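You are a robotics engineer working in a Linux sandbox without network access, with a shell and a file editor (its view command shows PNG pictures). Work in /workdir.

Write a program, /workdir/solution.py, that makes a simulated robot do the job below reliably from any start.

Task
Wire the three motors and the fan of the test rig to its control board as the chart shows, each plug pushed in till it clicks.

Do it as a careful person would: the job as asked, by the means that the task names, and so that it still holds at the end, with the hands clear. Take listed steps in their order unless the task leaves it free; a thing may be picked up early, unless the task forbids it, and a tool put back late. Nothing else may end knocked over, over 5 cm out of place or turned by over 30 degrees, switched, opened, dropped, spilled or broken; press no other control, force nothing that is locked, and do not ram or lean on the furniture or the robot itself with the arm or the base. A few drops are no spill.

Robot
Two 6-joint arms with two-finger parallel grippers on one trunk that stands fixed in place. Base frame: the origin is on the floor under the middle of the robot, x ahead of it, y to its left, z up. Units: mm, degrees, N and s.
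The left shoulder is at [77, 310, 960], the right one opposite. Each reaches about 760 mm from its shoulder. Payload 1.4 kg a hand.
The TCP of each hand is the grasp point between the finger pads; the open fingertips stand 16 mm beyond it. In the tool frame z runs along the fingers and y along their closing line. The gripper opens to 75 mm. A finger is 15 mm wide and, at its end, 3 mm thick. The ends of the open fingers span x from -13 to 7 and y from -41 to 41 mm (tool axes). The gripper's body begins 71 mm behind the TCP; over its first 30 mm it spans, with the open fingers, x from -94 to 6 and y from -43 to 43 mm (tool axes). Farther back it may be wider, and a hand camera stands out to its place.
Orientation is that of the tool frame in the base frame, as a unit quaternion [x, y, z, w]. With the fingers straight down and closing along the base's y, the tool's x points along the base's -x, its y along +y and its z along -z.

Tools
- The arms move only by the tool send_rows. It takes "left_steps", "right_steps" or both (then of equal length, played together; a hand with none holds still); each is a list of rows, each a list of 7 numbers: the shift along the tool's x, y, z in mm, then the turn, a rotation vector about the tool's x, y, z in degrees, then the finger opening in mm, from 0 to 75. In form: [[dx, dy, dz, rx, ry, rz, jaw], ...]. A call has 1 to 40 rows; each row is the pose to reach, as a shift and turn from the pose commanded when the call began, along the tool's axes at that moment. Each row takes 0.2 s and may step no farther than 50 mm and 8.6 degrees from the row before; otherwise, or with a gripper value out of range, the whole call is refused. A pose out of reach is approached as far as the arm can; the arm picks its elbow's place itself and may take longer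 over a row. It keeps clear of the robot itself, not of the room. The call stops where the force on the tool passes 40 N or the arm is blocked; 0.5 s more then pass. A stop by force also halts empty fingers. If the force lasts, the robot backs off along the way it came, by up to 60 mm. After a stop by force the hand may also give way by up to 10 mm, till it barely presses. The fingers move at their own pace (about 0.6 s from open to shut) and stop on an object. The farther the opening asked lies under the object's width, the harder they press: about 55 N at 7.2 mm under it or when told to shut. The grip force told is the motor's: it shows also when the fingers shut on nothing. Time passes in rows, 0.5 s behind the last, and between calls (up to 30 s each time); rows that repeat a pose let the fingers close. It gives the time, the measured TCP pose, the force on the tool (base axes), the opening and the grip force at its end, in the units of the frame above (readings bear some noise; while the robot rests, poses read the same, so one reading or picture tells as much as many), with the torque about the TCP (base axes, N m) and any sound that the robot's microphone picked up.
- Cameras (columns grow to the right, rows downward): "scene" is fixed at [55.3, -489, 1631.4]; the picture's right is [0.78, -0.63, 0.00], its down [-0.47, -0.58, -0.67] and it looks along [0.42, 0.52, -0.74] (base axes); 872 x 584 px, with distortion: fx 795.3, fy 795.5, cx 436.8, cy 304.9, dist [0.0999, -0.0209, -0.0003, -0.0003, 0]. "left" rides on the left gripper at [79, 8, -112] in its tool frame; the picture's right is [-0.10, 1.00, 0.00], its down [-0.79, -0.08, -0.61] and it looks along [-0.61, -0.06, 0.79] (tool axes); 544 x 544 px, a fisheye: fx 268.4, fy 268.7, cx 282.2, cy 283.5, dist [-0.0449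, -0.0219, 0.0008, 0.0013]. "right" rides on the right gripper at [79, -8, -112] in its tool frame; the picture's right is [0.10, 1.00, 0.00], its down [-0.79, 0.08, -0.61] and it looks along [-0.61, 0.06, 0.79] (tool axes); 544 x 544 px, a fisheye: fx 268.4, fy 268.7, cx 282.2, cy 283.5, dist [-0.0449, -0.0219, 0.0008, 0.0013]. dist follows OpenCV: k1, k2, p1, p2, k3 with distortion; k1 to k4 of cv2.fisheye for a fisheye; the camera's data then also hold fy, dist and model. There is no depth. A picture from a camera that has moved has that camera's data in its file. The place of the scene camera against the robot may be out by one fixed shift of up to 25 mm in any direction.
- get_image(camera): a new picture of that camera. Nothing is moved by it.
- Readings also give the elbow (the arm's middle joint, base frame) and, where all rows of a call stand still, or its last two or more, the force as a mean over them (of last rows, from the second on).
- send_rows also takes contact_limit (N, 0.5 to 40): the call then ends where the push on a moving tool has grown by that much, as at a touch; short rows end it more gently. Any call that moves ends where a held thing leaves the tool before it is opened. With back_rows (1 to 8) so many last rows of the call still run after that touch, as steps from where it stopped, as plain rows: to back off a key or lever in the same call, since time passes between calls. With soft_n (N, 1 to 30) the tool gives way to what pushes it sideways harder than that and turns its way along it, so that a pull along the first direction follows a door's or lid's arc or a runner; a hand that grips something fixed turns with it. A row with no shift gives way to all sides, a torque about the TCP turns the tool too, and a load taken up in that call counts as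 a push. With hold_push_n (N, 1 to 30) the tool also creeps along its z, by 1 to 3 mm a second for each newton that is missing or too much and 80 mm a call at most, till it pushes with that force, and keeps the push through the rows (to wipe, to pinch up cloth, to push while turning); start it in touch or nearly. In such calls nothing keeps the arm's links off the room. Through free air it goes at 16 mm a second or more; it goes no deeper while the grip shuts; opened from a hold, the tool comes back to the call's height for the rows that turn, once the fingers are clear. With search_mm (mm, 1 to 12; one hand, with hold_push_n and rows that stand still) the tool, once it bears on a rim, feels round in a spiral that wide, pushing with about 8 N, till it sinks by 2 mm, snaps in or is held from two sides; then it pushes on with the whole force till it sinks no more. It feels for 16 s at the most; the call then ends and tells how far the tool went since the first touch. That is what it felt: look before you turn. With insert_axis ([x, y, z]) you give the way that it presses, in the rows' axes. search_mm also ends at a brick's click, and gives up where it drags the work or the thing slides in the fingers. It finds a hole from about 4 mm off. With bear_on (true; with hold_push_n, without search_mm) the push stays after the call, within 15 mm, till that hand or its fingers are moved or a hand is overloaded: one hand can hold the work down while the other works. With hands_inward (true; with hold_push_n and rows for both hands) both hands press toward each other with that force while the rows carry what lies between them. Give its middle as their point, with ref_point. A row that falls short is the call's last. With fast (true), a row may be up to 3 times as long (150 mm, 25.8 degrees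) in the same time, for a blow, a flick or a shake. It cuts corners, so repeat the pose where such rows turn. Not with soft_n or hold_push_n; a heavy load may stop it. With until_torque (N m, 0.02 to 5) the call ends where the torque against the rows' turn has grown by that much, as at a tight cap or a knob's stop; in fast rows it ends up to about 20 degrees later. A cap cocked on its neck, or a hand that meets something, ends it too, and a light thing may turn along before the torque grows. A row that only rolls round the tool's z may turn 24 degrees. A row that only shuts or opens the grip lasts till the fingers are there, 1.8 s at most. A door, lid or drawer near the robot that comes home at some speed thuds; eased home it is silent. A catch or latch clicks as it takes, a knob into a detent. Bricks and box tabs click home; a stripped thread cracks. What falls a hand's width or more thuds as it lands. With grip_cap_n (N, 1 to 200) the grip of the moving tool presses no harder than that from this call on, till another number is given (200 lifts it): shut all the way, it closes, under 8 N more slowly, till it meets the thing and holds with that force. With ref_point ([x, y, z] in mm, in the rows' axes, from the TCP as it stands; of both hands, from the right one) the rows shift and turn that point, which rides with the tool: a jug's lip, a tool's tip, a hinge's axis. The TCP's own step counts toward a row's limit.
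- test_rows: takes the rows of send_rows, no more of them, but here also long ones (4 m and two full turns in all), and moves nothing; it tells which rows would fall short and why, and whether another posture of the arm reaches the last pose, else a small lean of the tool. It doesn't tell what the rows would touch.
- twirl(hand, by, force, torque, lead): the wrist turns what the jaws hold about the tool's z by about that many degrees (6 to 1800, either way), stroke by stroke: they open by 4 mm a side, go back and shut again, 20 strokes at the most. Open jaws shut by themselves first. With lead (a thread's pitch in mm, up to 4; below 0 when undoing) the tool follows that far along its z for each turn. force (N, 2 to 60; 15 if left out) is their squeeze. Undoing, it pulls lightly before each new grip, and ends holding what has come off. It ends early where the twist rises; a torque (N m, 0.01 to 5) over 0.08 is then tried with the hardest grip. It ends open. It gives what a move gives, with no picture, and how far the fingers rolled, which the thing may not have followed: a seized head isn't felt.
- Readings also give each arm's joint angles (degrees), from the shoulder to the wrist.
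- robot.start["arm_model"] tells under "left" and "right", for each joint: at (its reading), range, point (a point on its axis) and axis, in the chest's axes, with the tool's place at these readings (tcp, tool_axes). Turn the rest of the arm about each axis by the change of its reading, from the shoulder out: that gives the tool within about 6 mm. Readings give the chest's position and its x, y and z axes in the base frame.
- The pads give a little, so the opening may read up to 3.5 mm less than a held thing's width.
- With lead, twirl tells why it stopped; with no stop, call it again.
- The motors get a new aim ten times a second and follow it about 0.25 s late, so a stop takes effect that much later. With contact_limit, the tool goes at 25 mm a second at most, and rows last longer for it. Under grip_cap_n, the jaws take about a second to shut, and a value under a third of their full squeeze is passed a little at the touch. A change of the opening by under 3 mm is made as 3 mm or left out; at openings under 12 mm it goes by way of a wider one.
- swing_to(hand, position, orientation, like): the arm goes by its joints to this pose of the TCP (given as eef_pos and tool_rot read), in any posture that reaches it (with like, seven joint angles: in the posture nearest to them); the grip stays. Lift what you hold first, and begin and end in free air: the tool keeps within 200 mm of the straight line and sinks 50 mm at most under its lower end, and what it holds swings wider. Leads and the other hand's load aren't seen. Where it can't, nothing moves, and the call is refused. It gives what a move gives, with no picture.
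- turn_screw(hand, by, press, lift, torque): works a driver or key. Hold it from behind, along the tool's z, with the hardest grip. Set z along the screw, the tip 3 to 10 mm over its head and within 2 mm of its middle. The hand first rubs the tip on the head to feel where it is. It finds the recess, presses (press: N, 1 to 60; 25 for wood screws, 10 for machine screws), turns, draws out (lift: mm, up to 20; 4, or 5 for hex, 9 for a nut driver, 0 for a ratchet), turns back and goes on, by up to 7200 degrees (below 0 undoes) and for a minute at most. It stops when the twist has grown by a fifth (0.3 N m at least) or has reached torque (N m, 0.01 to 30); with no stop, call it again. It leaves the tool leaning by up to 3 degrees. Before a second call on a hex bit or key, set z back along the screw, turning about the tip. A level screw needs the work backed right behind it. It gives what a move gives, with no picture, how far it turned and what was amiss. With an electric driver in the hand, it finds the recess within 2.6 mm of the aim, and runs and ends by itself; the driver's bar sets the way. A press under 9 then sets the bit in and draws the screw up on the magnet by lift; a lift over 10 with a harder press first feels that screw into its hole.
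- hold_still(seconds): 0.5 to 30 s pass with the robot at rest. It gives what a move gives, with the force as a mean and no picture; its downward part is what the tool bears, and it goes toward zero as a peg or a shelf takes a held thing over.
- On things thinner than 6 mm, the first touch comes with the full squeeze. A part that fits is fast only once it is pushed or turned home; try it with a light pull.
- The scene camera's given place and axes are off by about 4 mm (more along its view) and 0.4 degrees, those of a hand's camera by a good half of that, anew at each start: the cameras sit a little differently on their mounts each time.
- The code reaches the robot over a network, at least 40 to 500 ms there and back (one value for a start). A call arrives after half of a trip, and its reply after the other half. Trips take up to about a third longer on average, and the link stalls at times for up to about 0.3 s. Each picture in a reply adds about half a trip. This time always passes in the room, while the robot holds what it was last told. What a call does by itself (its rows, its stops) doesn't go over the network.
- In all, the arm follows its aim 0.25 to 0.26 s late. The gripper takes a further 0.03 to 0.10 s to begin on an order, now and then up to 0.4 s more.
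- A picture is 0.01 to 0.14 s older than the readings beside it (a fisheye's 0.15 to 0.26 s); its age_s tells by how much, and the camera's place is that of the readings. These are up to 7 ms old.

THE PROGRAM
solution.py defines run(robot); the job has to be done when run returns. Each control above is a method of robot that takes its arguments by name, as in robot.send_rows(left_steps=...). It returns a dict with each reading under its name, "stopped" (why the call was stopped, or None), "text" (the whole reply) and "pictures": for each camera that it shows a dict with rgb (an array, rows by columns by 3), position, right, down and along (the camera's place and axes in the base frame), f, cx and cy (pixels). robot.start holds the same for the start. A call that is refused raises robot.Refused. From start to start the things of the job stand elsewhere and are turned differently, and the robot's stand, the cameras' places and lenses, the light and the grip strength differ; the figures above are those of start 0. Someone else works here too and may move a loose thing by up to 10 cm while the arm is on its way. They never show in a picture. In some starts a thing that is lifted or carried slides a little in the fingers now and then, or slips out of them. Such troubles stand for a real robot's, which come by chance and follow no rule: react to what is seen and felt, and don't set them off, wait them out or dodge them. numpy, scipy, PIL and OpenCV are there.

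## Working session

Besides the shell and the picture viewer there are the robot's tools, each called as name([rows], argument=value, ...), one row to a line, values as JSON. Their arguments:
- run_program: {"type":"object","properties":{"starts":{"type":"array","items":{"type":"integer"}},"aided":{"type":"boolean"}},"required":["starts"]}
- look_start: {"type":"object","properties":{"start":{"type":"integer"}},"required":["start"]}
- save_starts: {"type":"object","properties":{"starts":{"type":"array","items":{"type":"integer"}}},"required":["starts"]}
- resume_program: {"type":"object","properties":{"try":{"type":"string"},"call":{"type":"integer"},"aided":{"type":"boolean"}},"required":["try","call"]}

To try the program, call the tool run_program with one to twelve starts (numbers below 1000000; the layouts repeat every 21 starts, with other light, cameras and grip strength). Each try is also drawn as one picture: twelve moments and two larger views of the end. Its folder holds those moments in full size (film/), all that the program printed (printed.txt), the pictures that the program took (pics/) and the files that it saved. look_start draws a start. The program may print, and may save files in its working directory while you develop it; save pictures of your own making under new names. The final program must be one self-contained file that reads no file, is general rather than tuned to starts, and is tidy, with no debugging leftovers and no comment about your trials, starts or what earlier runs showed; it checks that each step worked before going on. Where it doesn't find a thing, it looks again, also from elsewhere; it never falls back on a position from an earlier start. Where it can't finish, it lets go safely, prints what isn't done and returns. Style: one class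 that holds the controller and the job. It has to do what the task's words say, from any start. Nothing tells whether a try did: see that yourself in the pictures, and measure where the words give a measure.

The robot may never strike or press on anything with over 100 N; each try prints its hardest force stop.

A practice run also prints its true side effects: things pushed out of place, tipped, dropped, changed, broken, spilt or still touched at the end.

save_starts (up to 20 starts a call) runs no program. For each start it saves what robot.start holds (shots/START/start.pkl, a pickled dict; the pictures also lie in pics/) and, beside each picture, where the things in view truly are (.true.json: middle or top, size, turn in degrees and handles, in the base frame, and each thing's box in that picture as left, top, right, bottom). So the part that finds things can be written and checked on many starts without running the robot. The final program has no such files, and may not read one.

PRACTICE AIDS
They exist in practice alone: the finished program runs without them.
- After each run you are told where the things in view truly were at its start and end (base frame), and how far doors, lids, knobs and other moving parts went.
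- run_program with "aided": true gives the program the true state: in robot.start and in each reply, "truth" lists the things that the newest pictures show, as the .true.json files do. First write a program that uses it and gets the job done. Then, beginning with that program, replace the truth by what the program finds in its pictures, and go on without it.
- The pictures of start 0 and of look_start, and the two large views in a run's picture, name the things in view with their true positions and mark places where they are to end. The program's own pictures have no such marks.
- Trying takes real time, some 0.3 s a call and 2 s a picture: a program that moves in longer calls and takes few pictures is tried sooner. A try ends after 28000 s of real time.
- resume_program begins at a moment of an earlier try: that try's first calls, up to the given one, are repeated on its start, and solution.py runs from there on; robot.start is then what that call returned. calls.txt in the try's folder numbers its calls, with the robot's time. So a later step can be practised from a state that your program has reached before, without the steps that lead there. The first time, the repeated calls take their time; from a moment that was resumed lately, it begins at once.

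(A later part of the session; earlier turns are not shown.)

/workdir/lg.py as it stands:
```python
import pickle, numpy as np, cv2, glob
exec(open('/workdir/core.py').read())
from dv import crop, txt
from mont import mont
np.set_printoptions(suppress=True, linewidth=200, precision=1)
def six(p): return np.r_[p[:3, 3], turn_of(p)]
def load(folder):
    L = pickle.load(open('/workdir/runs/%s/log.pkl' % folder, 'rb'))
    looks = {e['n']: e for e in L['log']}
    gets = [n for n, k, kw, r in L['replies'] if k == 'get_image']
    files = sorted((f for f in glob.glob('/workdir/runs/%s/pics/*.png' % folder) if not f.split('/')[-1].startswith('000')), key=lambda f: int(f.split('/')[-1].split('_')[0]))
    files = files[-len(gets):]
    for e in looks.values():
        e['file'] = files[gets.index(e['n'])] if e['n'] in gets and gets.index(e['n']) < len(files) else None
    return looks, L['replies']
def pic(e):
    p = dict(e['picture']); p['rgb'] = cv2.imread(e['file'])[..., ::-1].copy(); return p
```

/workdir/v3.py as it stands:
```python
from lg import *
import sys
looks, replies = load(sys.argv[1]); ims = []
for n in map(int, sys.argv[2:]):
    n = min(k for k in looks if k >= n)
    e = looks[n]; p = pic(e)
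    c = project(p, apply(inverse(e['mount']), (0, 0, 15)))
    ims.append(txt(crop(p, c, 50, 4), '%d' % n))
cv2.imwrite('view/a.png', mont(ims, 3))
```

run_program(starts=[24,25,26,27])

```text
start 24: the program ran to its end; ended at 767 s after 592 calls; force stops 0; side effects: none; picture: runs/026_start24/film.png
truly, at the start (base frame, mm): green lead middle [301.0, 95.0, 757.0]; green plug middle [398.0, 145.0, 760.0], turned -90.0 degrees; green plug middle [398.0, 45.0, 760.0], turned -90.0 degrees; red lead middle [301.0, -60.0, 757.0]; red plug middle [397.0, -10.0, 760.0], turned -90.0 degrees; red plug middle [397.0, -110.0, 760.0], turned -90.0 degrees; blue lead middle [301.0, -215.0, 757.0]; blue plug middle [397.0, -165.0, 760.0], turned -90.0 degrees; blue plug middle [397.0, -265.0, 760.0], turned -90.0 degrees; fan lead middle [339.0, -400.0, 756.0]; yellow plug middle [398.0, -340.0, 761.0], turned -90.0 degrees; test rig middle [384.0, -140.0, 782.0], turned -90.0 degrees; wiring chart middle [650.0, -176.0, 873.0], turned -89.0 degrees
truly, at the end (base frame, mm): green lead middle [372.0, -10.0, 769.0]; green plug middle [455.0, 99.0, 776.0], turned -88.0 degrees; green plug middle [450.0, -124.0, 776.0], turned -95.0 degrees; red lead middle [356.0, -36.0, 764.0]; red plug middle [454.0, 4.0, 776.0], turned -92.0 degrees; red plug middle [452.0, -83.0, 776.0], turned -91.0 degrees; blue lead middle [354.0, -229.0, 764.0]; blue plug middle [450.0, -167.0, 776.0], turned -90.0 degrees; blue plug middle [447.0, -295.0, 776.0], turned -92.0 degrees; fan lead middle [360.0, -315.0, 761.0]; yellow plug middle [449.0, -208.0, 777.0], turned -92.0 degrees; test rig middle [377.0, -144.0, 782.0], turned -91.0 degrees; wiring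 chart middle [650.0, -176.0, 873.0], turned -89.0 degrees
20 DROP at [ 26.  137.9  44.4]
motor X: the plug has slipped out of the fingers
77 DROP at [53.2 64.8 23.5]
board X: the plug has slipped out of the fingers
132 DROP at [ 32.2 245.3  44.7]
motor Y: the plug has slipped out of the fingers
159 MISS [0.3 0.  0.7]
172 MISS [ 0.1 -0.   1.5]
184 MISS [-2.8 -0.5 -4.6]
227 DROP at [60.8 20.6 24.5]
board Y: the plug has slipped out of the fingers
board Y: the plug has slid in the fingers
275 MISS [ 0.  -1.5 -0.1]
board Y: the plug doesn't click
359 MISS [ 0.1 -1.7 -0.4]
401 DROP at [ 23.6 -23.1  43.6]
board Z: the plug has slipped out of the fingers
457 DROP at [  26.6 -129.    43. ]
motor Z: the plug has slipped out of the fingers
514 DROP at [ 54.8 -63.8  22.1]
board FAN: the plug has slipped out of the fingers
18 18 18 26! 32b! 22 20 20 20! 24b

start 25: the program ran to its end; ended at 565 s after 410 calls; force stops 0; side effects: none; picture: runs/026_start25/film.png
truly, at the start (base frame, mm): green lead middle [328.0, 237.0, 757.0]; green plug middle [423.0, 291.0, 760.0], turned -88.0 degrees; green plug middle [426.0, 191.0, 760.0], turned -88.0 degrees; red lead middle [333.0, 82.0, 757.0]; red plug middle [428.0, 136.0, 760.0], turned -88.0 degrees; red plug middle [431.0, 36.0, 760.0], turned -88.0 degrees; blue lead middle [338.0, -72.0, 757.0]; blue plug middle [433.0, -19.0, 760.0], turned -88.0 degrees; blue plug middle [436.0, -119.0, 760.0], turned -88.0 degrees; fan lead middle [383.0, -256.0, 756.0]; yellow plug middle [439.0, -194.0, 761.0], turned -88.0 degrees; test rig middle [419.0, 5.0, 782.0], turned -88.0 degrees; wiring chart middle [701.0, -17.0, 873.0], turned -91.0 degrees
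truly, at the end (base frame, mm): green lead middle [407.0, 138.0, 769.0]; green plug middle [484.0, 252.0, 776.0], turned -86.0 degrees; green plug middle [492.0, 29.0, 776.0], turned -90.0 degrees; red lead middle [392.0, 112.0, 764.0]; red plug middle [487.0, 158.0, 776.0], turned -89.0 degrees; red plug middle [489.0, 70.0, 776.0], turned -87.0 degrees; blue lead middle [401.0, -80.0, 764.0]; blue plug middle [493.0, -13.0, 776.0], turned -88.0 degrees; blue plug middle [498.0, -142.0, 776.0], turned -89.0 degrees; fan lead middle [412.0, -167.0, 760.0]; yellow plug middle [495.0, -55.0, 776.0], turned -88.0 degrees; test rig middle [420.0, 5.0, 782.0], turned -88.0 degrees
20 DROP at [ 30.6 136.1  45.6]
motor X: the plug has slipped out of the fingers
77 DROP at [28.2 37.4 43.2]
board X: the plug has slipped out of the fingers
132 DROP at [ 51.4 244.7  22.1]
motor Y: the plug has slipped out of the fingers
188 DROP at [ 28.6 105.1  44.7]
board Y: the plug has slipped out of the fingers
244 DROP at [ 22.2 -22.9  41.7]
board Z: the plug has slipped out of the fingers
300 DROP at [  58.8 -150.6   23.7]
motor Z: the plug has slipped out of the fingers
356 DROP at [ 51.6 -62.7  22. ]
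board FAN: the plug has slipped out of the fingers
22 16 22 16 18 20 14

start 26: the program ran to its end; ended at 793 s after 484 calls; force stops 0; side effects: none; picture: runs/026_start26/film.png
truly, at the start (base frame, mm): green lead middle [317.0, 142.0, 757.0]; green plug middle [413.0, 192.0, 760.0], turned -90.0 degrees; green plug middle [414.0, 92.0, 760.0], turned -90.0 degrees; red lead middle [317.0, -13.0, 757.0]; red plug middle [414.0, 37.0, 760.0], turned -90.0 degrees; red plug middle [414.0, -63.0, 760.0], turned -90.0 degrees; blue lead middle [318.0, -168.0, 757.0]; blue plug middle [415.0, -118.0, 760.0], turned -90.0 degrees; blue plug middle [415.0, -218.0, 760.0], turned -90.0 degrees; fan lead middle [357.0, -352.0, 756.0]; yellow plug middle [415.0, -293.0, 761.0], turned -90.0 degrees; test rig middle [402.0, -93.0, 782.0], turned -90.0 degrees; wiring chart middle [700.0, -99.0, 873.0], turned -89.0 degrees
truly, at the end (base frame, mm): green lead middle [397.0, 40.0, 769.0]; green plug middle [479.0, 152.0, 776.0], turned -87.0 degrees; green plug middle [478.0, -71.0, 776.0], turned -93.0 degrees; red lead middle [382.0, 14.0, 764.0]; red plug middle [478.0, 58.0, 776.0], turned -91.0 degrees; red plug middle [478.0, -30.0, 776.0], turned -90.0 degrees; blue lead middle [383.0, -178.0, 764.0]; blue plug middle [477.0, -114.0, 776.0], turned -89.0 degrees; blue plug middle [477.0, -242.0, 776.0], turned -91.0 degrees; fan lead middle [390.0, -264.0, 760.0]; yellow plug middle [478.0, -156.0, 776.0], turned -90.0 degrees; test rig middle [405.0, -92.0, 782.0], turned -90.0 degrees
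20 DROP at [ 25.8 133.9  40.8]
motor X: the plug has slipped out of the fingers
75 DROP at [33.8 58.8 47.1]
board X: the plug has slipped out of the fingers
133 DROP at [ 32.2 242.1  45. ]
motor Y: the plug has slipped out of the fingers
211 DROP at [32.7 87.8 40.7]
board Y: the plug has slipped out of the fingers
277 DROP at [ 34.3 -12.9  46.9]
board Z: the plug has slipped out of the fingers
346 DROP at [  57.1 -149.7   25. ]
motor Z: the plug has slipped out of the fingers
416 DROP at [ 33.8 -85.3  47.1]
board FAN: the plug has slipped out of the fingers
16 18 14! 24b 16b 18b 20b 14b

start 27: the program ran to its end; ended at 687 s after 413 calls; force stops 0; side effects: none; picture: runs/026_start27/film.png
truly, at the start (base frame, mm): green lead middle [351.0, 145.0, 757.0]; green plug middle [448.0, 195.0, 760.0], turned -90.0 degrees; green plug middle [448.0, 95.0, 760.0], turned -90.0 degrees; red lead middle [351.0, -10.0, 757.0]; red plug middle [448.0, 40.0, 760.0], turned -90.0 degrees; red plug middle [447.0, -60.0, 760.0], turned -90.0 degrees; blue lead middle [351.0, -165.0, 757.0]; blue plug middle [447.0, -115.0, 760.0], turned -90.0 degrees; blue plug middle [447.0, -215.0, 760.0], turned -90.0 degrees; fan lead middle [389.0, -350.0, 756.0]; yellow plug middle [448.0, -290.0, 761.0], turned -90.0 degrees; test rig middle [434.0, -90.0, 782.0], turned -90.0 degrees; wiring chart middle [699.0, -95.0, 873.0], turned -91.0 degrees
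truly, at the end (base frame, mm): green lead middle [427.0, 43.0, 769.0]; green plug middle [508.0, 154.0, 776.0], turned -88.0 degrees; green plug middle [508.0, -69.0, 776.0], turned -92.0 degrees; red lead middle [411.0, 17.0, 764.0]; red plug middle [508.0, 60.0, 776.0], turned -91.0 degrees; red plug middle [508.0, -27.0, 776.0], turned -90.0 degrees; blue lead middle [413.0, -176.0, 764.0]; blue plug middle [508.0, -111.0, 776.0], turned -89.0 degrees; blue plug middle [508.0, -240.0, 776.0], turned -90.0 degrees; fan lead middle [421.0, -262.0, 760.0]; yellow plug middle [508.0, -153.0, 776.0], turned -90.0 degrees; test rig middle [435.0, -90.0, 782.0], turned -90.0 degrees
21 DROP at [ 53.3 150.5  22.8]
motor X: the plug has slipped out of the fingers
78 DROP at [27.3 44.1 45.5]
board X: the plug has slipped out of the fingers
136 DROP at [ 29.5 255.5  44.9]
motor Y: the plug has slipped out of the fingers
191 DROP at [30.9 92.6 42.1]
board Y: the plug has slipped out of the fingers
244 DROP at [ 35.2 -13.3  46.7]
board Z: the plug has slipped out of the fingers
301 DROP at [  37.2 -138.1   46.7]
motor Z: the plug has slipped out of the fingers
358 DROP at [ 60.8 -61.8  22. ]
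board FAN: the plug has slipped out of the fingers
20 18 14 14 20 20 16
```

```bash
cd /workdir; awk '$1>=143 && $1<=206' runs/026_start24/trace.txt | grep -v -e down -e socket | cut -c1-130; echo; awk '$1>=227 && $1<=380' runs/026_start24/trace.txt | grep -v -e "down [621]" -e socket -e "near [21]" | cut -c1-130
```

```text
145 0.70 shut 15.9 51.8 [-2.6  0.  -0.9  0.   0.   0. ]
145 0.70 held 15.9 0.3 0.3 0.83
148 0.79 held 15.9 0.3 0.1 0.86
150 0.77 held 15.9 0.2 0.4 0.64
150 0.77 near 26 [-1.7 -2.  -0.5] [ 0.3 -0.  -0.1] [0.0, -0.2, -0.2]
152 0.81 held 15.9 0.1 0.4 0.54
152 0.81 near 16 [-0.3  0.3  0.3] [ 0.2 -0.1  0. ] [-1.0, 0.5, -0.1]
154 0.86 held 15.9 0.3 0.3 0.76
154 0.86 near 8 [ 0.7 -0.8  0.3] [ 0.2 -0.2 -0.1] [-0.1, 0.3, 0.2]
156 0.83 held 15.9 0.1 0.4 0.79
156 0.83 near 3 [-0.4  0.1 -0.5] [ 0.2 -0.1 -0.2] [-1.1, 0.3, 0.0]
159 0.84 tip [0.3 0.  0.7] [ 0.  -0.2 -0.2] [-8.9, 1.4, 0.0] False
159 0.84 MISS [0.3 0.  0.7]
163 0.81 held 15.9 0.2 0.6 0.54
163 0.81 near 26 [7.8 1.  0.6] [-0.5 -0.7  0.7] [0.5, -1.4, -0.7]
165 0.81 held 15.9 0.5 0.4 0.82
165 0.81 near 16 [-4.7  0.4  0.1] [0.1 0.1 0.2] [-1.0, 0.3, 0.0]
167 0.84 held 15.9 0.5 0.3 0.72
167 0.84 near 8 [-2.1 -0.1 -0.1] [0.1 0.1 0.3] [0.1, 0.2, 0.0]
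169 0.85 held 15.9 0.3 0.1 0.72
169 0.85 near 3 [ 0.1 -0.4  1. ] [ 0.1 -0.   0.2] [-0.5, 0.4, 0.9]
172 0.85 tip [ 0.1 -0.   1.5] [ 0.1  0.3 -0.1] [-7.3, 0.7, -0.8] False
172 0.85 MISS [ 0.1 -0.   1.5]
175 0.82 held 15.9 0.2 0.7 0.9
175 0.82 near 26 [9.5 3.8 1.5] [ 0.3 -1.6  1.4] [0.2, -0.7, -0.6]
177 0.80 held 15.9 0.3 0.4 0.86
177 0.80 near 16 [-5.6 -2.  -1.6] [-0.5  0.5 -0.7] [0.7, -0.3, -0.9]
179 0.85 held 15.9 0.3 0.6 0.79
179 0.85 near 8 [-0.6 -0.7  2.1] [-0.5  0.3 -0.5] [-0.6, 0.5, 0.9]
181 0.84 held 15.9 0.4 0.6 0.58
181 0.84 near 3 [-0.8 -0.3  0.1] [-0.4  0.5 -0.5] [-0.5, 0.1, 0.3]
184 0.82 tip [-2.8 -0.5 -4.6] [-0.6  1.1 -0.7] [-10.3, 2.6, 0.5] False
184 0.82 MISS [-2.8 -0.5 -4.6]
188 0.80 held 15.9 0.0 0.6 0.76
188 0.80 near 26 [ 4.3  3.8 -0.6] [ 0.2 -0.2  0.6] [0.5, -0.2, -0.1]
190 0.79 held 15.9 0.6 0.7 0.68
190 0.79 near 16 [-1.3 -3.2  2.9] [-0.1 -0.6  0.1] [-0.2, 0.5, 0.3]
192 0.83 held 15.9 -0.1 0.6 0.61
192 0.83 near 8 [-1.5 -1.   2.3] [-0.1 -0.7  0. ] [-1.0, -1.2, -0.1]
194 0.83 held 15.9 0.0 0.6 0.65
194 0.83 near 3 [-0.7 -0.2 -0.3] [-0.1 -0.5  0.1] [0.1, 0.5, 0.4]
197 0.85 tip [0.7 0.1 1.5] [-0.3 -0.3 -0.3] [-10.7, 1.6, 2.4] False
198 0.85 push 12 0.6 [-11.63, 1.31, 1.67] False
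199 0.85 push 14 1.1 [-13.99, 0.93, 4.18] False
200 0.85 push 16 1.4 [-15.77, 0.36, 6.9] False
201 !! send_rows None snap
201 0.85 push 18 5.7 [-16.37, 0.48, 8.5] True
201 0.85 result left 26 18 True
204 0.85 tip [6.2 0.2 1.3] [-0.8 -0.9  0.4] [-1.5, 0.1, 1.1] True

227 0.80 DROP at [60.8 20.6 24.5]
227 0.80 trouble board Y the plug has slipped out of the fingers
230 0.96 blob green 520 [ 52.6  21.  -42. ] 0.94
238 0.86 down 0 0.65 plug [ 53.   20.6 -37.7] err [-0.4  1.1  1.9  0.2 -0.3  0.3]
240 0.85 shut 16.2 51.7 [ 0.1  0.  -1.6  0.   0.   0. ]
240 0.85 held 16.2 0.0 3.1 0.64
243 0.92 held 15.9 -0.3 3.4 0.47
243 0.92 trouble board Y the plug has slid in the fingers
251 0.95 blob green 509 [ 27.8  10.9 -41.9] 0.96
259 0.87 down 0 0.75 plug [ 27.8  11.5 -39.8] err [ 0.4 -1.1 -1.4 -0.3 -0.  -0.9]
261 0.88 shut 15.9 51.6 [-0.5  0.   1.4  0.   0.   0. ]
261 0.88 held 15.9 -0.1 2.2 0.75
264 0.89 held 16.2 -0.1 0.2 0.51
266 0.89 held 16.2 -0.1 0.2 0.79
268 0.90 held 16.2 -0.1 -0.0 0.68
270 0.93 held 16.2 -0.0 0.4 0.82
270 0.93 near 8 [0.3 1.1 0.3] [ 0.1 -0.9 -0.2] [0.2, -0.1, 0.1]
272 0.95 held 16.2 0.1 -0.0 0.71
272 0.95 near 3 [-0.3 -0.2 -0.3] [ 0.1 -0.9 -0.2] [-0.9, -0.8, -0.7]
275 0.96 tip [ 0.  -1.5 -0.1] [-0.3 -0.4  0. ] [-11.0, 0.2, 3.3] False
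275 0.96 MISS [ 0.  -1.5 -0.1]
278 0.90 held 16.2 0.0 0.1 0.75
280 0.92 held 16.2 0.0 0.2 0.75
282 0.95 held 16.2 -0.0 0.3 0.71
282 0.95 near 8 [-0.8  2.2  4.3] [ 0.3 -0.8 -0.3] [-0.5, -0.3, 0.7]
284 0.95 held 16.2 0.1 0.3 0.79
284 0.95 near 3 [-1.2  0.7  0.4] [ 0.2 -0.7 -0.3] [-0.4, -0.7, -0.3]
287 0.96 tip [ 2.5 -0.1  3.1] [ 0.1 -0.9 -0. ] [-10.2, 0.3, 1.7] False
288 0.96 push 12 1.2 [-10.13, -0.1, -1.55] False
289 0.96 push 14 1.9 [-10.51, 0.65, -3.31] False
290 0.96 push 16 2.5 [-14.75, -0.08, 1.13] False
291 0.96 push 18 3.5 [-15.43, -0.19, 0.97] False
292 0.96 push 20 3.9 [-17.1, 0.29, 3.62] False
293 0.96 push 22 4.7 [-19.17, 0.47, 7.0] False
294 0.96 push 24 5.2 [-22.21, 0.72, 8.1] False
295 0.96 push 26 5.3 [-23.28, 0.83, 13.73] False
295 0.96 result right 26 26 False
298 0.96 tip [ 5.8 -0.2  3.1] [ 0.1 -1.7  0.1] [-1.8, 0.7, -0.6] False
302 0.80 brace [-50 172   0] [-47.8 173.4  21.7  -0.2  -0.2   0.2]
304 0.80 braced [5.2, -0.7, 24.6]
306 0.80 push 12 0.6 [-12.63, -0.37, 2.23] False
307 0.80 push 14 1.3 [-14.54, 0.07, 1.03] False
308 0.80 push 16 1.8 [-16.35, 0.66, 0.55] False
309 0.80 push 18 2.3 [-18.0, 0.43, -0.54] False
310 0.80 push 20 3.1 [-20.69, 1.02, 0.95] False
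311 0.80 push 22 3.5 [-22.47, 0.42, 2.58] False
312 0.80 push 24 3.4 [-23.4, 0.92, 6.01] False
313 0.80 push 26 3.4 [-26.52, 0.91, 9.34] False
314 0.80 push 28 3.4 [-27.84, 0.59, 13.39] False
315 0.80 push 30 3.3 [-29.15, 0.56, 16.21] False
316 0.80 push 32 3.6 [-31.0, 1.12, 19.71] False
316 0.80 result right 32 32 False
327 0.87 tip [-41.7   1.5  -4.5] [-0.1 -1.4  2. ] [-0.5, 0.1, 0.0] False
327 0.87 trouble board Y the plug doesn't click
335 0.96 blob green 474 [ 23.2   3.8 -41.4] 0.96
343 0.88 down 0 0.72 plug [ 22.8   3.8 -41.5] err [ 0.9 -0.3 -0.5 -0.1 -0.2  0.7]
345 0.87 shut 15.9 51.8 [-1.   0.   0.5  0.   0.   0. ]
345 0.87 held 15.9 0.1 1.8 0.79
348 0.91 held 15.9 0.0 -0.2 0.57
350 0.89 held 15.9 -0.0 0.3 0.96
352 0.91 held 15.9 -0.1 0.2 0.9
354 0.95 held 15.9 -0.1 0.1 0.86
354 0.95 near 8 [ 0.8 -0.2 -0.9] [ 0.3 -0.3 -0.3] [-0.5, 0.2, -1.4]
356 0.96 held 15.9 0.1 0.1 0.82
356 0.96 near 3 [ 0.7  1.5 -0.4] [ 0.4 -0.4 -0.2] [-1.0, 0.1, 0.4]
359 0.96 tip [ 0.1 -1.7 -0.4] [-0.1 -0.4 -0. ] [-9.5, 1.0, 3.6] False
359 0.96 MISS [ 0.1 -1.7 -0.4]
363 0.92 held 15.9 -0.0 0.2 0.72
365 0.92 held 15.9 -0.1 0.2 0.89
367 0.95 held 15.9 0.1 0.2 0.68
367 0.95 near 8 [0.3 0.  1.9] [ 0.1 -0.7 -0.5] [-0.8, 0.6, 0.0]
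369 0.96 held 15.9 0.2 0.1 0.61
369 0.96 near 3 [-0.8 -0.6  0.6] [-0.  -0.6 -0.5] [0.0, 0.2, -0.3]
372 0.97 tip [3.2 0.1 2.6] [ 0.1 -1.2 -0.5] [-9.7, 0.6, -0.2] False
373 0.97 push 12 1.1 [-10.17, 0.13, -0.23] False
374 0.97 push 14 2.1 [-12.42, 0.48, 0.51] False
375 0.97 push 16 2.6 [-13.52, 0.2, -0.57] False
376 0.97 push 18 3.4 [-14.56, 1.13, 1.37] False
377 0.97 push 20 5.3 [-17.18, 0.82, 3.0] False
378 !! send_rows None snap
378 0.97 push 22 6.7 [-16.08, 1.11, 3.96] True
378 0.97 result right 26 22 True
```

```bash
cd /workdir && python v3.py 026_start24 148 157 159 172 246 249 264 273 275 288 297 359; grep -B8 -A3 "result.* 14 False" runs/026_start26/trace.txt | cut -c1-130
```

```text
154 0.89 near 16 [ 0.1 -0.2 -0.3] [ 0.2 -0.1  0. ] [0.1, -0.1, -0.3]
156 0.90 held 16.0 0.0 0.2 0.72
156 0.90 near 8 [2.  0.3 1.1] [ 0.1 -0.2  0.1] [-1.0, 0.2, 0.8]
158 0.89 held 16.0 -0.3 0.0 1.0
158 0.89 near 3 [0.5 0.3 1.1] [ 0.1 -0.2  0.1] [-0.6, -0.1, 0.2]
161 0.90 tip [1.3 0.2 0. ] [-0.1 -0.6  0.2] [-6.9, 0.4, -0.3] False
162 0.90 push 12 2.9 [-9.71, 0.47, -2.35] False
163 0.90 push 14 6.0 [-8.99, 0.05, -0.9] False
163 0.90 result left 26 14 False
166 0.90 tip [ 2.2  0.2 -0. ] [-0.6 -1.6  0.9] [-1.4, -0.1, -0.1] False
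170 0.92 brace [-50  94   0] [-49.9  97.5  22.9   0.   -0.4   0.5]
172 0.92 braced [6.3, 0.7, 28.1]
```

View /workdir/view/a.png

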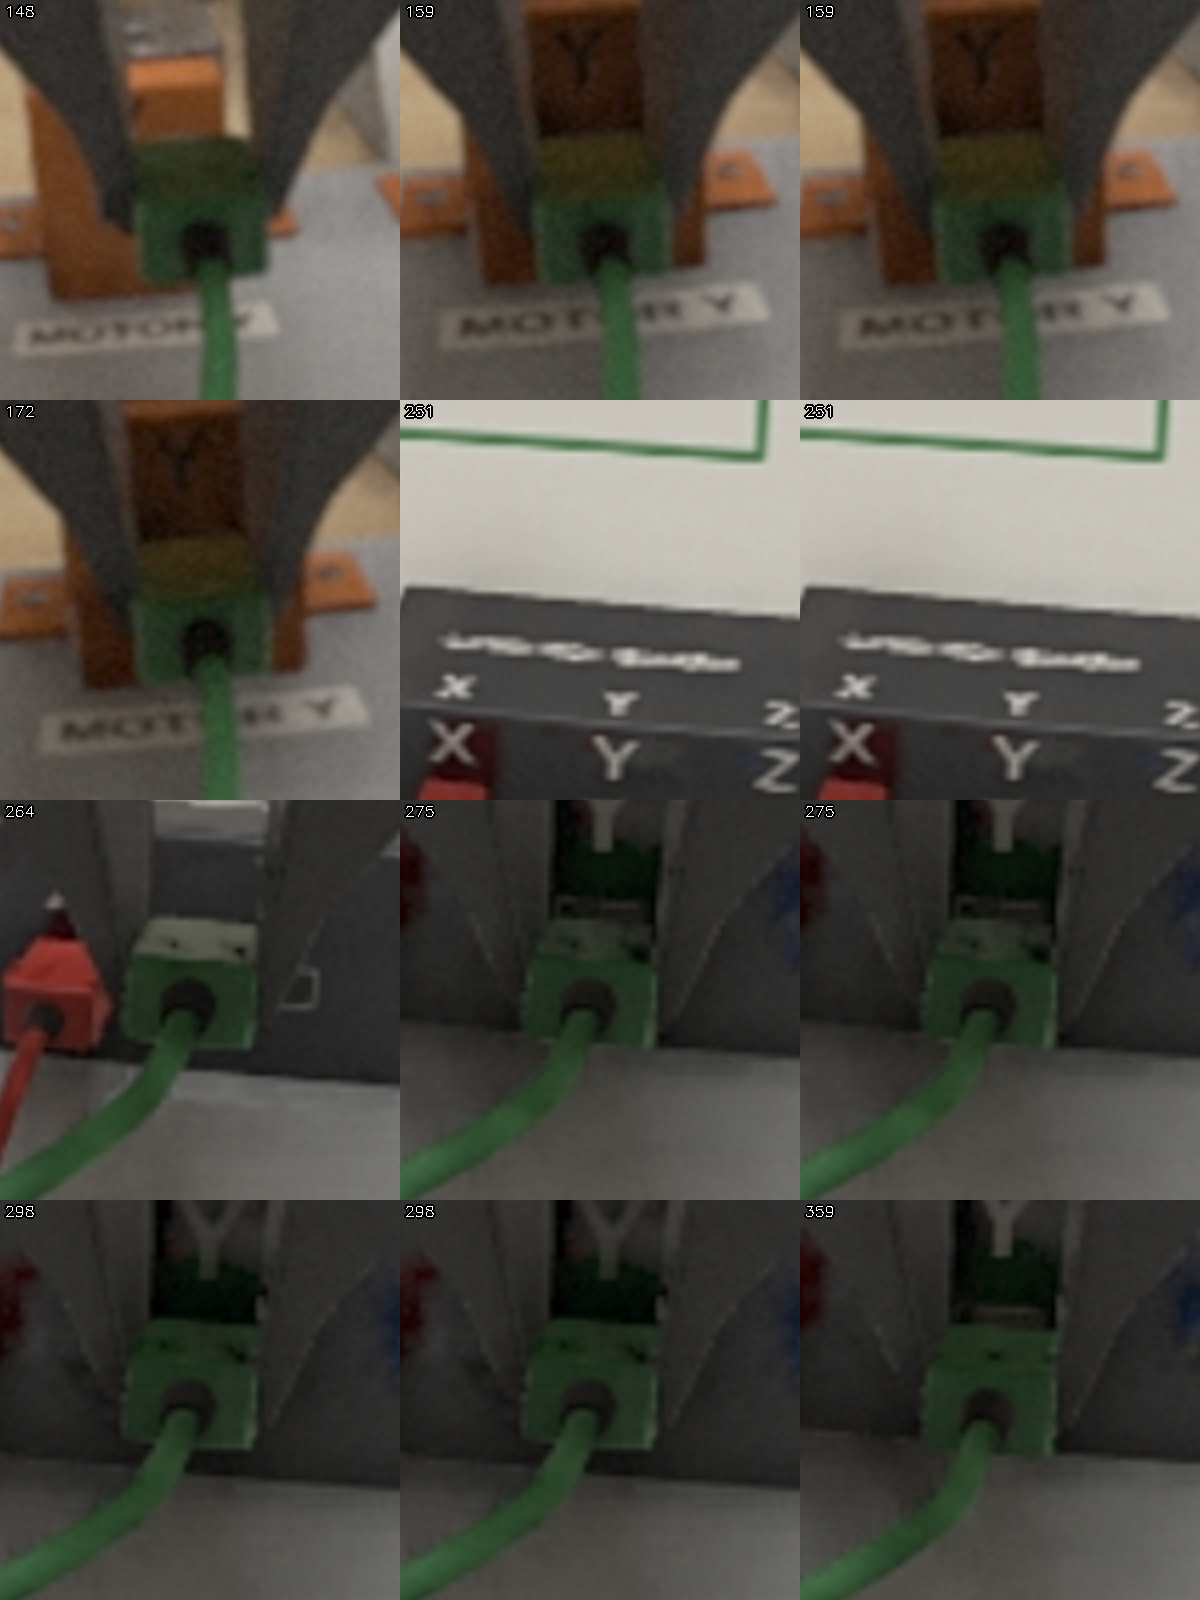

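```bash
cd /workdir && wc -l core.py job.py dev.py && cat core.py
```

```text
  351 core.py
  637 job.py
   36 dev.py
 1024 total
"""Wires the three motors and the fan of the test rig to its control board.

The arms' readings are several degrees off, so every step is steered by the hand cameras: an edge
model of the rig gives the hand's true pose, and an edge model of the plug gives the plug's.

Frames (mm, 4x4 matrices). Rig: origin in the middle of the plate's top, x toward the sockets,
y to the left, z up. Plug: origin in the middle of its body's front face, x along its nose.
"""
from contextlib import suppress

import cv2
import numpy as np
from scipy.ndimage import correlate1d
from scipy.spatial.transform import Rotation

HANDS = {"left": 1, "right": -1}

# The chart: each lead with its sockets, from left to right.
CHART = {"red": ["motor X", "board X"], "green": ["motor Y", "board Y"],
         "blue": ["board Z", "motor Z"], "yellow": ["board FAN"]}

# The rig's dimensions.
PLATE_HEIGHT = 754.0
PLATE = (143, 329, 4)  # half its depth, half its width, its thickness
FACE_X, SOCKET_Z = 83.5, 20.7
SOCKET_Y = {"motor Y": 244.9, "motor X": 149.9, "board X": 63.1, "board Y": 21.0,
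            "board Z": -21.0, "board FAN": -63.0, "motor Z": -149.9}
BOARD_LETTERS = [  # strokes of X, Y, Z and FAN on the board's face: y, z to y, z
    (67.8, 46.8, 58.1, 33.6), (58.5, 46.7, 68.3, 33.4), (25.5, 46.8, 21.1, 38.9), (16.6, 46.9, 21, 39),
    (21, 39, 21, 33.2), (-15.8, 45.6, -26, 45.6), (-25.1, 45.4, -16, 34.5), (-15.5, 34.6, -26.5, 34.5),
    (-47.7, 46, -47.7, 33.8), (-47, 45.2, -55.5, 45.3), (-48, 39.6, -55, 39.5), (-60.7, 46.1, -57, 33.7),
    (-62.1, 46.1, -65.9, 33.9), (-70, 46, -70.1, 34), (-78.3, 46, -78, 34), (-70.9, 45.8, -77.7, 34.1)]
PLUG_Z = 22.1  # the height of a plug's axis in its socket
NOSE = 10.8  # how far a plug's nose stands out of its body
GAP_HOME = 4.6  # a plug that has clicked in shows less gap than this between its body and the socket's face

# How much of red, green and blue shows each material against its surroundings.
TINT = {"light": np.array([1, 1, 1]) / 3, "dark": np.array([-1, -1, -1]) / 3,
        "orange": np.array([.8, 0, -.8]), "grey": np.array([-.8, 0, .8]),
        "red": np.array([.6, -1, .4]), "green": np.array([-.5, 1, -.5]),
        "blue": np.array([-.7, 0, .7]), "yellow": np.array([.4, .4, -.8])}
# Each plug's hue, how far that may be off, and its least saturation.
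PAINT = {"red": (0, 13, .45), "green": (125, 35, .27), "blue": (217, 22, .38), "yellow": (47, 10, .5)}

JOINT_STIFFNESS = np.array([80, 80, 80, 80, 10, 10, 10.0])  # N m / rad
FINGERS_DOWN = np.diag([-1.0, 1, -1, 1])
FINGERTIP = np.array([5.0, 0, 16])


def frame(shift=(0, 0, 0), turn=(0, 0, 0)):
    """The pose with this origin and this rotation vector (degrees)."""
    pose = np.eye(4)
    pose[:3, :3] = Rotation.from_rotvec(turn, degrees=True).as_matrix()
    pose[:3, 3] = shift
    return pose


def turn_of(pose):
    return Rotation.from_matrix(pose[:3, :3]).as_rotvec(degrees=True)


def heading(pose):
    return np.degrees(np.arctan2(pose[1, 0], pose[0, 0]))


def inverse(pose):
    return np.linalg.inv(pose)


def apply(pose, points):
    return np.asarray(points, float) @ pose[:3, :3].T + pose[:3, 3]


def unit(vectors):
    return vectors / (np.linalg.norm(vectors, axis=-1, keepdims=True) + 1e-12)


def arm_at(model, angles):
    """The tool's pose in the chest's frame at these joint angles, and its Jacobian (m, rad)."""
    moved, axes = np.eye(4), []
    for at, point, axis, angle in zip(model["at"], np.array(model["point"]), np.array(model["axis"]), angles):
        axes.append((apply(moved, point), moved[:3, :3] @ axis))
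        moved = moved @ frame(point, axis * (angle - at)) @ frame(-point)
    tool = moved @ frame(model["tcp"], Rotation.from_matrix(np.transpose(model["tool_axes"])).as_rotvec(degrees=True))
    return tool, np.array([np.r_[np.cross(axis, tool[:3, 3] - point) / 1000, axis] for point, axis in axes]).T


def project(picture, points):
    """Pixels of points that are given in the axes of a fisheye camera."""
    off = np.hypot(points[..., 0], points[..., 1]) + 1e-9
    angle = np.arctan2(off, points[..., 2])
    scale = angle * np.polyval([*picture["dist"][3::-1], 1], angle ** 2) / off
    return points[..., :2] * scale[..., None] * [picture["f"], picture["fy"]] + [picture["cx"], picture["cy"]]


def sample(image, pixels):
    """The image's values at an array of pixel places; zero outside it."""
    flat = pixels.reshape(-1, 2).astype(np.float32)
    rows = np.pad(flat, ((0, 1024 - len(flat) % 1024), (0, 0))).reshape(-1, 1024, 2)
    values = cv2.remap(image, rows, None, cv2.INTER_LINEAR).reshape(-1, *image.shape[2:])
    return values[:len(flat)].reshape(*pixels.shape[:-1], *image.shape[2:])


def edge(start, end, out, tint, face, other=None, line=False, pitch=1.5, trim=1.2):
    """Points along one edge of a model. It shows where just one of its two faces is seen.

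    The tint lies on the side opposite to `out`, or, with `line`, on the edge itself.
    """
    start, end, face = (np.array(a, float) for a in (start, end, face))
    length = np.linalg.norm(end - start)
    trim = min(trim, length / 3)
    count = max(1, round((length - 2 * trim) / pitch))
    along = (end - start) / length
    steps = trim + (length - 2 * trim) * (np.arange(count) + .5) / count
    shared = dict(along=along, out=out, tint=TINT[tint], face=face, other=-face if other is None else other,
                  line=line, flat=other is None, span=min(pitch, length))
    points = {key: np.repeat(np.array([value], float), count, 0) for key, value in shared.items()}
    return {"at": start + steps[:, None] * along, **points}


def join(models):
    return {key: np.concatenate([model[key] for model in models]) for key in models[0]}


def pick(model, chosen):
    return {key: values[chosen] for key, values in model.items()}


def ring(corners, normal, tint, **options):
    """The rim of a flat convex patch."""
    corners = np.array(corners, float)
    return join([edge(a, b, (a + b) / 2 - corners.mean(0), tint, normal, **options)
                 for a, b in zip(corners, np.roll(corners, -1, 0))])


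def prism(outline, back, front, tint, **options):
    """The edges of a body with a regular or rectangular outline (y, z) that runs along x."""
    corners = np.c_[np.zeros(len(outline)), outline]
    following = np.roll(corners, -1, 0)
    faces = unit((corners + following) / 2 - corners.mean(0))
    x = np.array([1.0, 0, 0])
    edges = []
    for a, b, face, before in zip(corners, following, faces, np.roll(faces, 1, 0)):
        edges.append(edge(a + back * x, a + front * x, face + before, tint, face, before, **options))
        for end, cap in ((back, -x), (front, x)):
            edges.append(edge(a + end * x, b + end * x, face + cap, tint, face, cap, **options))
    return join(edges)


def rectangle(a, b, half_a, half_b):
    return np.array([a, b]) + np.array([(-1, -1), (1, -1), (1, 1), (-1, 1)]) * [half_a, half_b]


def circle(a, b, radius, corners):
    angles = 2 * np.pi * (np.arange(corners) + .5) / corners
    return np.array([a, b]) + radius * np.c_[np.cos(angles), np.sin(angles)]


def corners_of(low, high):
    return np.array(np.meshgrid(*zip(low, high)), float).reshape(3, -1).T


def rig_model():
    """The edges of the plate, the labels, the motors' socket blocks and the control board."""
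    up, front = np.array([0, 0, 1.0]), np.array([-1.0, 0, 0])

    def on_face(outline):
        return np.c_[np.full(len(outline), FACE_X), outline]

    def label(y, half):
        return ring(np.c_[rectangle(70.4, y, 6.6, half), np.zeros(4)], up, "light")

    board = prism(rectangle(0, 25.2, 88.9, 24.8), FACE_X, FACE_X + 60, "dark")
    parts = [pick(board, (board["at"][:, 0] == FACE_X) & (board["at"][:, 2] < 49) | (board["at"][:, 2] < .5)),
             label(-248.4, 13.8), edge((-142, -328, 0), (-142, 329, 0), front, "grey", up, pitch=6)]
    for y in (329, -328):
        side = np.array([0, np.sign(y), 0])
        parts.append(edge((-142, y, 0), (140, y, 0), side, "grey", up, side, pitch=6))
    for name, y in SOCKET_Y.items():
        if name.startswith("motor"):
            block = prism(rectangle(y, 22.65, 18.45, 22.65), FACE_X, FACE_X + 13.1, "orange")
            parts += [pick(block, (block["at"][:, 0] == FACE_X) | (block["at"][:, 2] > 45)), label(y, 25.2),
                      ring(on_face(rectangle(y, SOCKET_Z, 7.3, 4.4)), front, "grey")]
        else:
            outline = circle(y, SOCKET_Z, 3.7, 8) if name == "board FAN" else rectangle(y, SOCKET_Z, 6.9, 3.9)
            parts.append(ring(on_face(outline), front, "light", line=True))
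    for y0, z0, y1, z1 in BOARD_LETTERS:
        parts.append(edge((FACE_X, y0, z0), (FACE_X, y1, z1), (0, z1 - z0, y0 - y1), "light", front, line=True))
    return join(parts)


def rig_blocks():
    """The boxes (low corner, high corner) that hide parts of the rig behind them."""
    motors = [y for name, y in SOCKET_Y.items() if name.startswith("motor")]
    return [((FACE_X, -88.5, .6), (FACE_X + 60, 88.5, 50))] + \
        [((FACE_X, y - 18, .2), (FACE_X + 13, y + 18, 45)) for y in motors] + \
        [((FACE_X + 15, y - 21, 0), (FACE_X + 57, y + 21, 43)) for y in motors]


def socket_at(name, depth=0.0):
    """The pose of a plug that is in line with this socket, with its body so far from the socket's face."""
    return frame((FACE_X + depth, SOCKET_Y[name], PLUG_Z))


def plug_size(colour):
    """The length of a plug's body, its width and the height of its axis when it lies."""
    return (26.3, 12.3, 7.1) if colour == "yellow" else (24.0, 16.0, 6.2)


def lying_at(colour, x, y, yaw=0.0):
    """The pose of a plug that lies at this place, on the plate or beside it."""
    ground = 0 if abs(x) < PLATE[0] and abs(y) < PLATE[1] else -PLATE[2]
    return frame((x, y, ground + plug_size(colour)[2]), (0, 0, yaw))


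def lies(plug):
    """Whether a plug in this pose lies loose, rather than sticking in a socket."""
    return plug[2, 3] < PLUG_Z - 6


def grip_for(colour):
    """The hand's pose in a plug's frame that takes it by its sides. It leans, to keep clear of the sockets."""
    return frame((-20, 0, 18 - plug_size(colour)[2]), (0, -35, 0)) @ FINGERS_DOWN


def plug_model(colour):
    """The outline of a plug's body, and the upper rim of the dark sleeve in which its cable leaves it."""
    length = plug_size(colour)[0]
    section, radius = (circle(0, 0, 6.65, 24), 3.7) if colour == "yellow" else (rectangle(0, 0, 8.2, 5.3), 3.2)
    body = prism(section, -length, 0, colour, pitch=1)
    sleeve = ring(np.c_[np.full(12, -length), circle(0, 0, radius, 12)], (-1, 0, 0), colour, pitch=1, trim=.2)
    x, y, _ = body["at"].T
    return join([pick(body, (x > .1 - length) | (abs(y) > 4.2)),
                 pick(dict(sleeve, out=-sleeve["out"]), sleeve["at"][:, 2] > 0)])


def without_shade(picture):
    """The picture with its brightness evened out, so that only the colours tell things apart."""
    image = cv2.GaussianBlur(picture["rgb"].astype(np.float32), (0, 0), .5)
    return dict(picture, rgb=110 * image / (image.mean(2, keepdims=True) + 25))


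def paint_in(hsv, colour):
    """One where a picture's hue, saturation and brightness are those of this colour's plugs, else zero."""
    (hue, fullness, value), (middle, width, least) = hsv, PAINT[colour]
    return np.float32((abs((hue - middle + 180) % 360 - 180) < width) & (fullness > least) & (value > .2))


def finger_model(gap):
    """The fingers' outlines in the tool frame, as the hand's camera sees them."""
    inner = [((5, 0, 15.1), (-6, 0, 15.1)), ((-4.9, 0, 16), (-16.2, 0, 3.5)), ((-16.8, 0, 3.5), (-43.3, 0, -38))]
    outer = [((5, 2.7, 15), (6, 6.6, -12)), ((6.5, 8.3, -18), (10, 16.7, -48))]
    return join([edge(*((np.array(ends) + (0, gap / 2, 0)) * (1, side, 1)), (0, side * way, 0), "dark", (1, 0, 0))
                 for side in (1, -1) for way, edges in ((-1, inner), (1, outer)) for ends in edges])


def hand_solids(gap):
    """Convex parts that enclose the fingers and the gripper's body, in the tool frame."""
    finger = np.array([(6, 0, 16), (-6, 0, 16), (6, 3, 16), (-6, 3, 16), (-18, 0, 3), (-60, 0, -62),
                       (13, 0, -66), (11, 18, -50), (13, 20, -68), (-60, 20, -66)]) + (0, gap / 2, 0)
    return [finger, finger * (1, -1, 1), corners_of((-90, -45, -85), (10, 45, -66)),
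            corners_of((-75, -30, -200), (-15, 30, -85))]


def free_mask(picture, solids, margin):
    """One where the picture shows the scene past these convex solids (camera axes), else zero."""
    mask = np.zeros(picture["rgb"].shape[:2], np.uint8)
    cv2.circle(mask, (round(picture["cx"]), round(picture["cy"])), round(1.02 * picture["f"]), 1, -1)
    for solid in solids:
        if (solid[:, 2] > 0).all():
            cv2.fillConvexPoly(mask, cv2.convexHull(project(picture, solid).round().astype(np.int32)), 0)
    return cv2.erode(mask, np.ones((2 * margin + 1,) * 2, np.uint8)).astype(np.float32)


def in_sight(model, picture, pose, mask, blocks=()):
    """The model's points that the camera sees, with their pixels, edge directions and weights."""
    sight = inverse(pose)[:3, 3] - model["at"]
    facing, other = ((unit(sight) * model[key]).sum(1) for key in ("face", "other"))
    points = apply(pose, model["at"])
    seen = (facing * other < 0) & ((facing > .15) | (model["flat"] == 0)) & (points[:, 2] > 20)
    seen &= sample(mask, project(picture, points)) > .99
    for low, high in blocks:
        reach = (np.array([low, high])[:, None] - model["at"]) / (sight + 1e-9)
        enter, leave = reach.min(0).max(1), reach.max(0).min(1)
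        seen &= (leave < enter + .002) | (leave < .002)
    part = pick(model, seen)
    pixel, ahead, beside = (project(picture, apply(pose, part["at"] + .1 * unit(step)))
                            for step in (np.zeros(3), part["along"], part["out"]))
    tangent = unit(ahead - pixel)
    normal = tangent[:, ::-1] * (-1, 1)
    normal *= np.sign(((beside - pixel) * normal).sum(1))[:, None]
    weight = np.minimum(1, np.linalg.norm(ahead - pixel, axis=1) * 10 * part["span"] / 3)
    return dict(part, pixel=pixel, tangent=tangent, normal=normal, weight=weight)


def trace(image, part, radius):
    """Seeks each point's edge across its line. Gives the pixels found and how clear they are (0 to 1)."""
    offsets = np.arange(-radius - 2.5, radius + 2.6, .5)
    across = part["pixel"][:, None] + offsets[:, None] * part["normal"][:, None]
    colours = sum(sample(image, across + k * part["tangent"][:, None]) for k in (-1, 0, 1)) / 3
    profile = np.einsum("ndc,nc->nd", colours, part["tint"])
    x = np.arange(-5, 6) / 2
    step, ridge = -x * np.exp(-x * x / 1.62), (1 - x * x / 1.96) * np.exp(-x * x / 3.92)
    answers = [correlate1d(profile, k / k[k > 0].sum(), 1) for k in (step, ridge - ridge.mean())]
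    answer, offsets = np.where(part["line"][:, None] > 0, answers[1], answers[0])[:, 4:-4], offsets[5:-5]
    before, middle, after = answer[:, :-2], answer[:, 1:-1], answer[:, 2:]
    peaks = np.where((middle > before) & (middle >= after), middle * np.exp(-.7 * (offsets / radius) ** 2), 0)
    best = np.arange(len(peaks)), peaks.argmax(1)
    bend = np.minimum(before[best] - 2 * middle[best] + after[best], -1e-6)
    found = peaks[best] > 0
    offset = np.where(found, offsets[best[1]] + .25 * (before[best] - after[best]) / bend, 0)
    return part["pixel"] + offset[:, None] * part["normal"], found * np.clip((middle[best] - 2) / 10, 0, 1)


def fit(picture, model, place, spread, radii, mask, blocks=()):
    """Fits a model to a picture. `place` gives the model's pose in the camera's axes for six numbers,
    which are expected to lie within `spread` of zero.

    Gives these numbers, the share of the edges in sight that match, and the numbers' covariance.
    """
    image = picture["rgb"].astype(np.float32)
    prior = np.diag(1 / np.array(spread, float) ** 2)
    state, share, information = np.zeros(6), 0.0, prior
    for radius in radii:
        part = in_sight(model, picture, place(state), mask, blocks)
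        if part["weight"].sum() < 6:
            return state, 0.0, np.linalg.inv(prior)
        found, clear = trace(image, part, radius)
        scale = max(radius / 5, .45)

        def misses(x):
            return ((found - project(picture, apply(place(x), part["at"]))) * part["normal"]).sum(1)

        miss = misses(state)
        slope = np.stack([(miss - misses(state + step)) * 1e3 for step in np.eye(6) * 1e-3], 1)
        for _ in range(3):
            weight = clear * part["weight"] / (1 + (miss / scale) ** 2) / (2 * scale) ** 2
            information = slope.T @ (slope * weight[:, None]) + prior
            state = state + np.linalg.solve(information, slope.T @ (weight * miss) - prior @ state)
            miss = misses(state)
        share = np.average((clear > .1) & (abs(miss) < 1), weights=part["weight"])
    return state, share, np.linalg.inv(information)


def scores(picture, part, poses, mask, blur):
    """How well the edges in `part` would suit the picture at each of these poses."""
    image = cv2.GaussianBlur(picture["rgb"].astype(np.float32), (0, 0), blur)
    pixels = project(picture, part["at"] @ poses[:, :3, :3].transpose(0, 2, 1) + poses[:, None, :3, 3])
    step = 1.5 * blur * part["normal"]
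    contrast = np.einsum("hnc,nc->hn", sample(image, pixels - step) - sample(image, pixels + step), part["tint"])
    return (np.clip(contrast, -10, 20) * sample(mask, pixels)) @ (part["weight"] * (part["line"] == 0))
```

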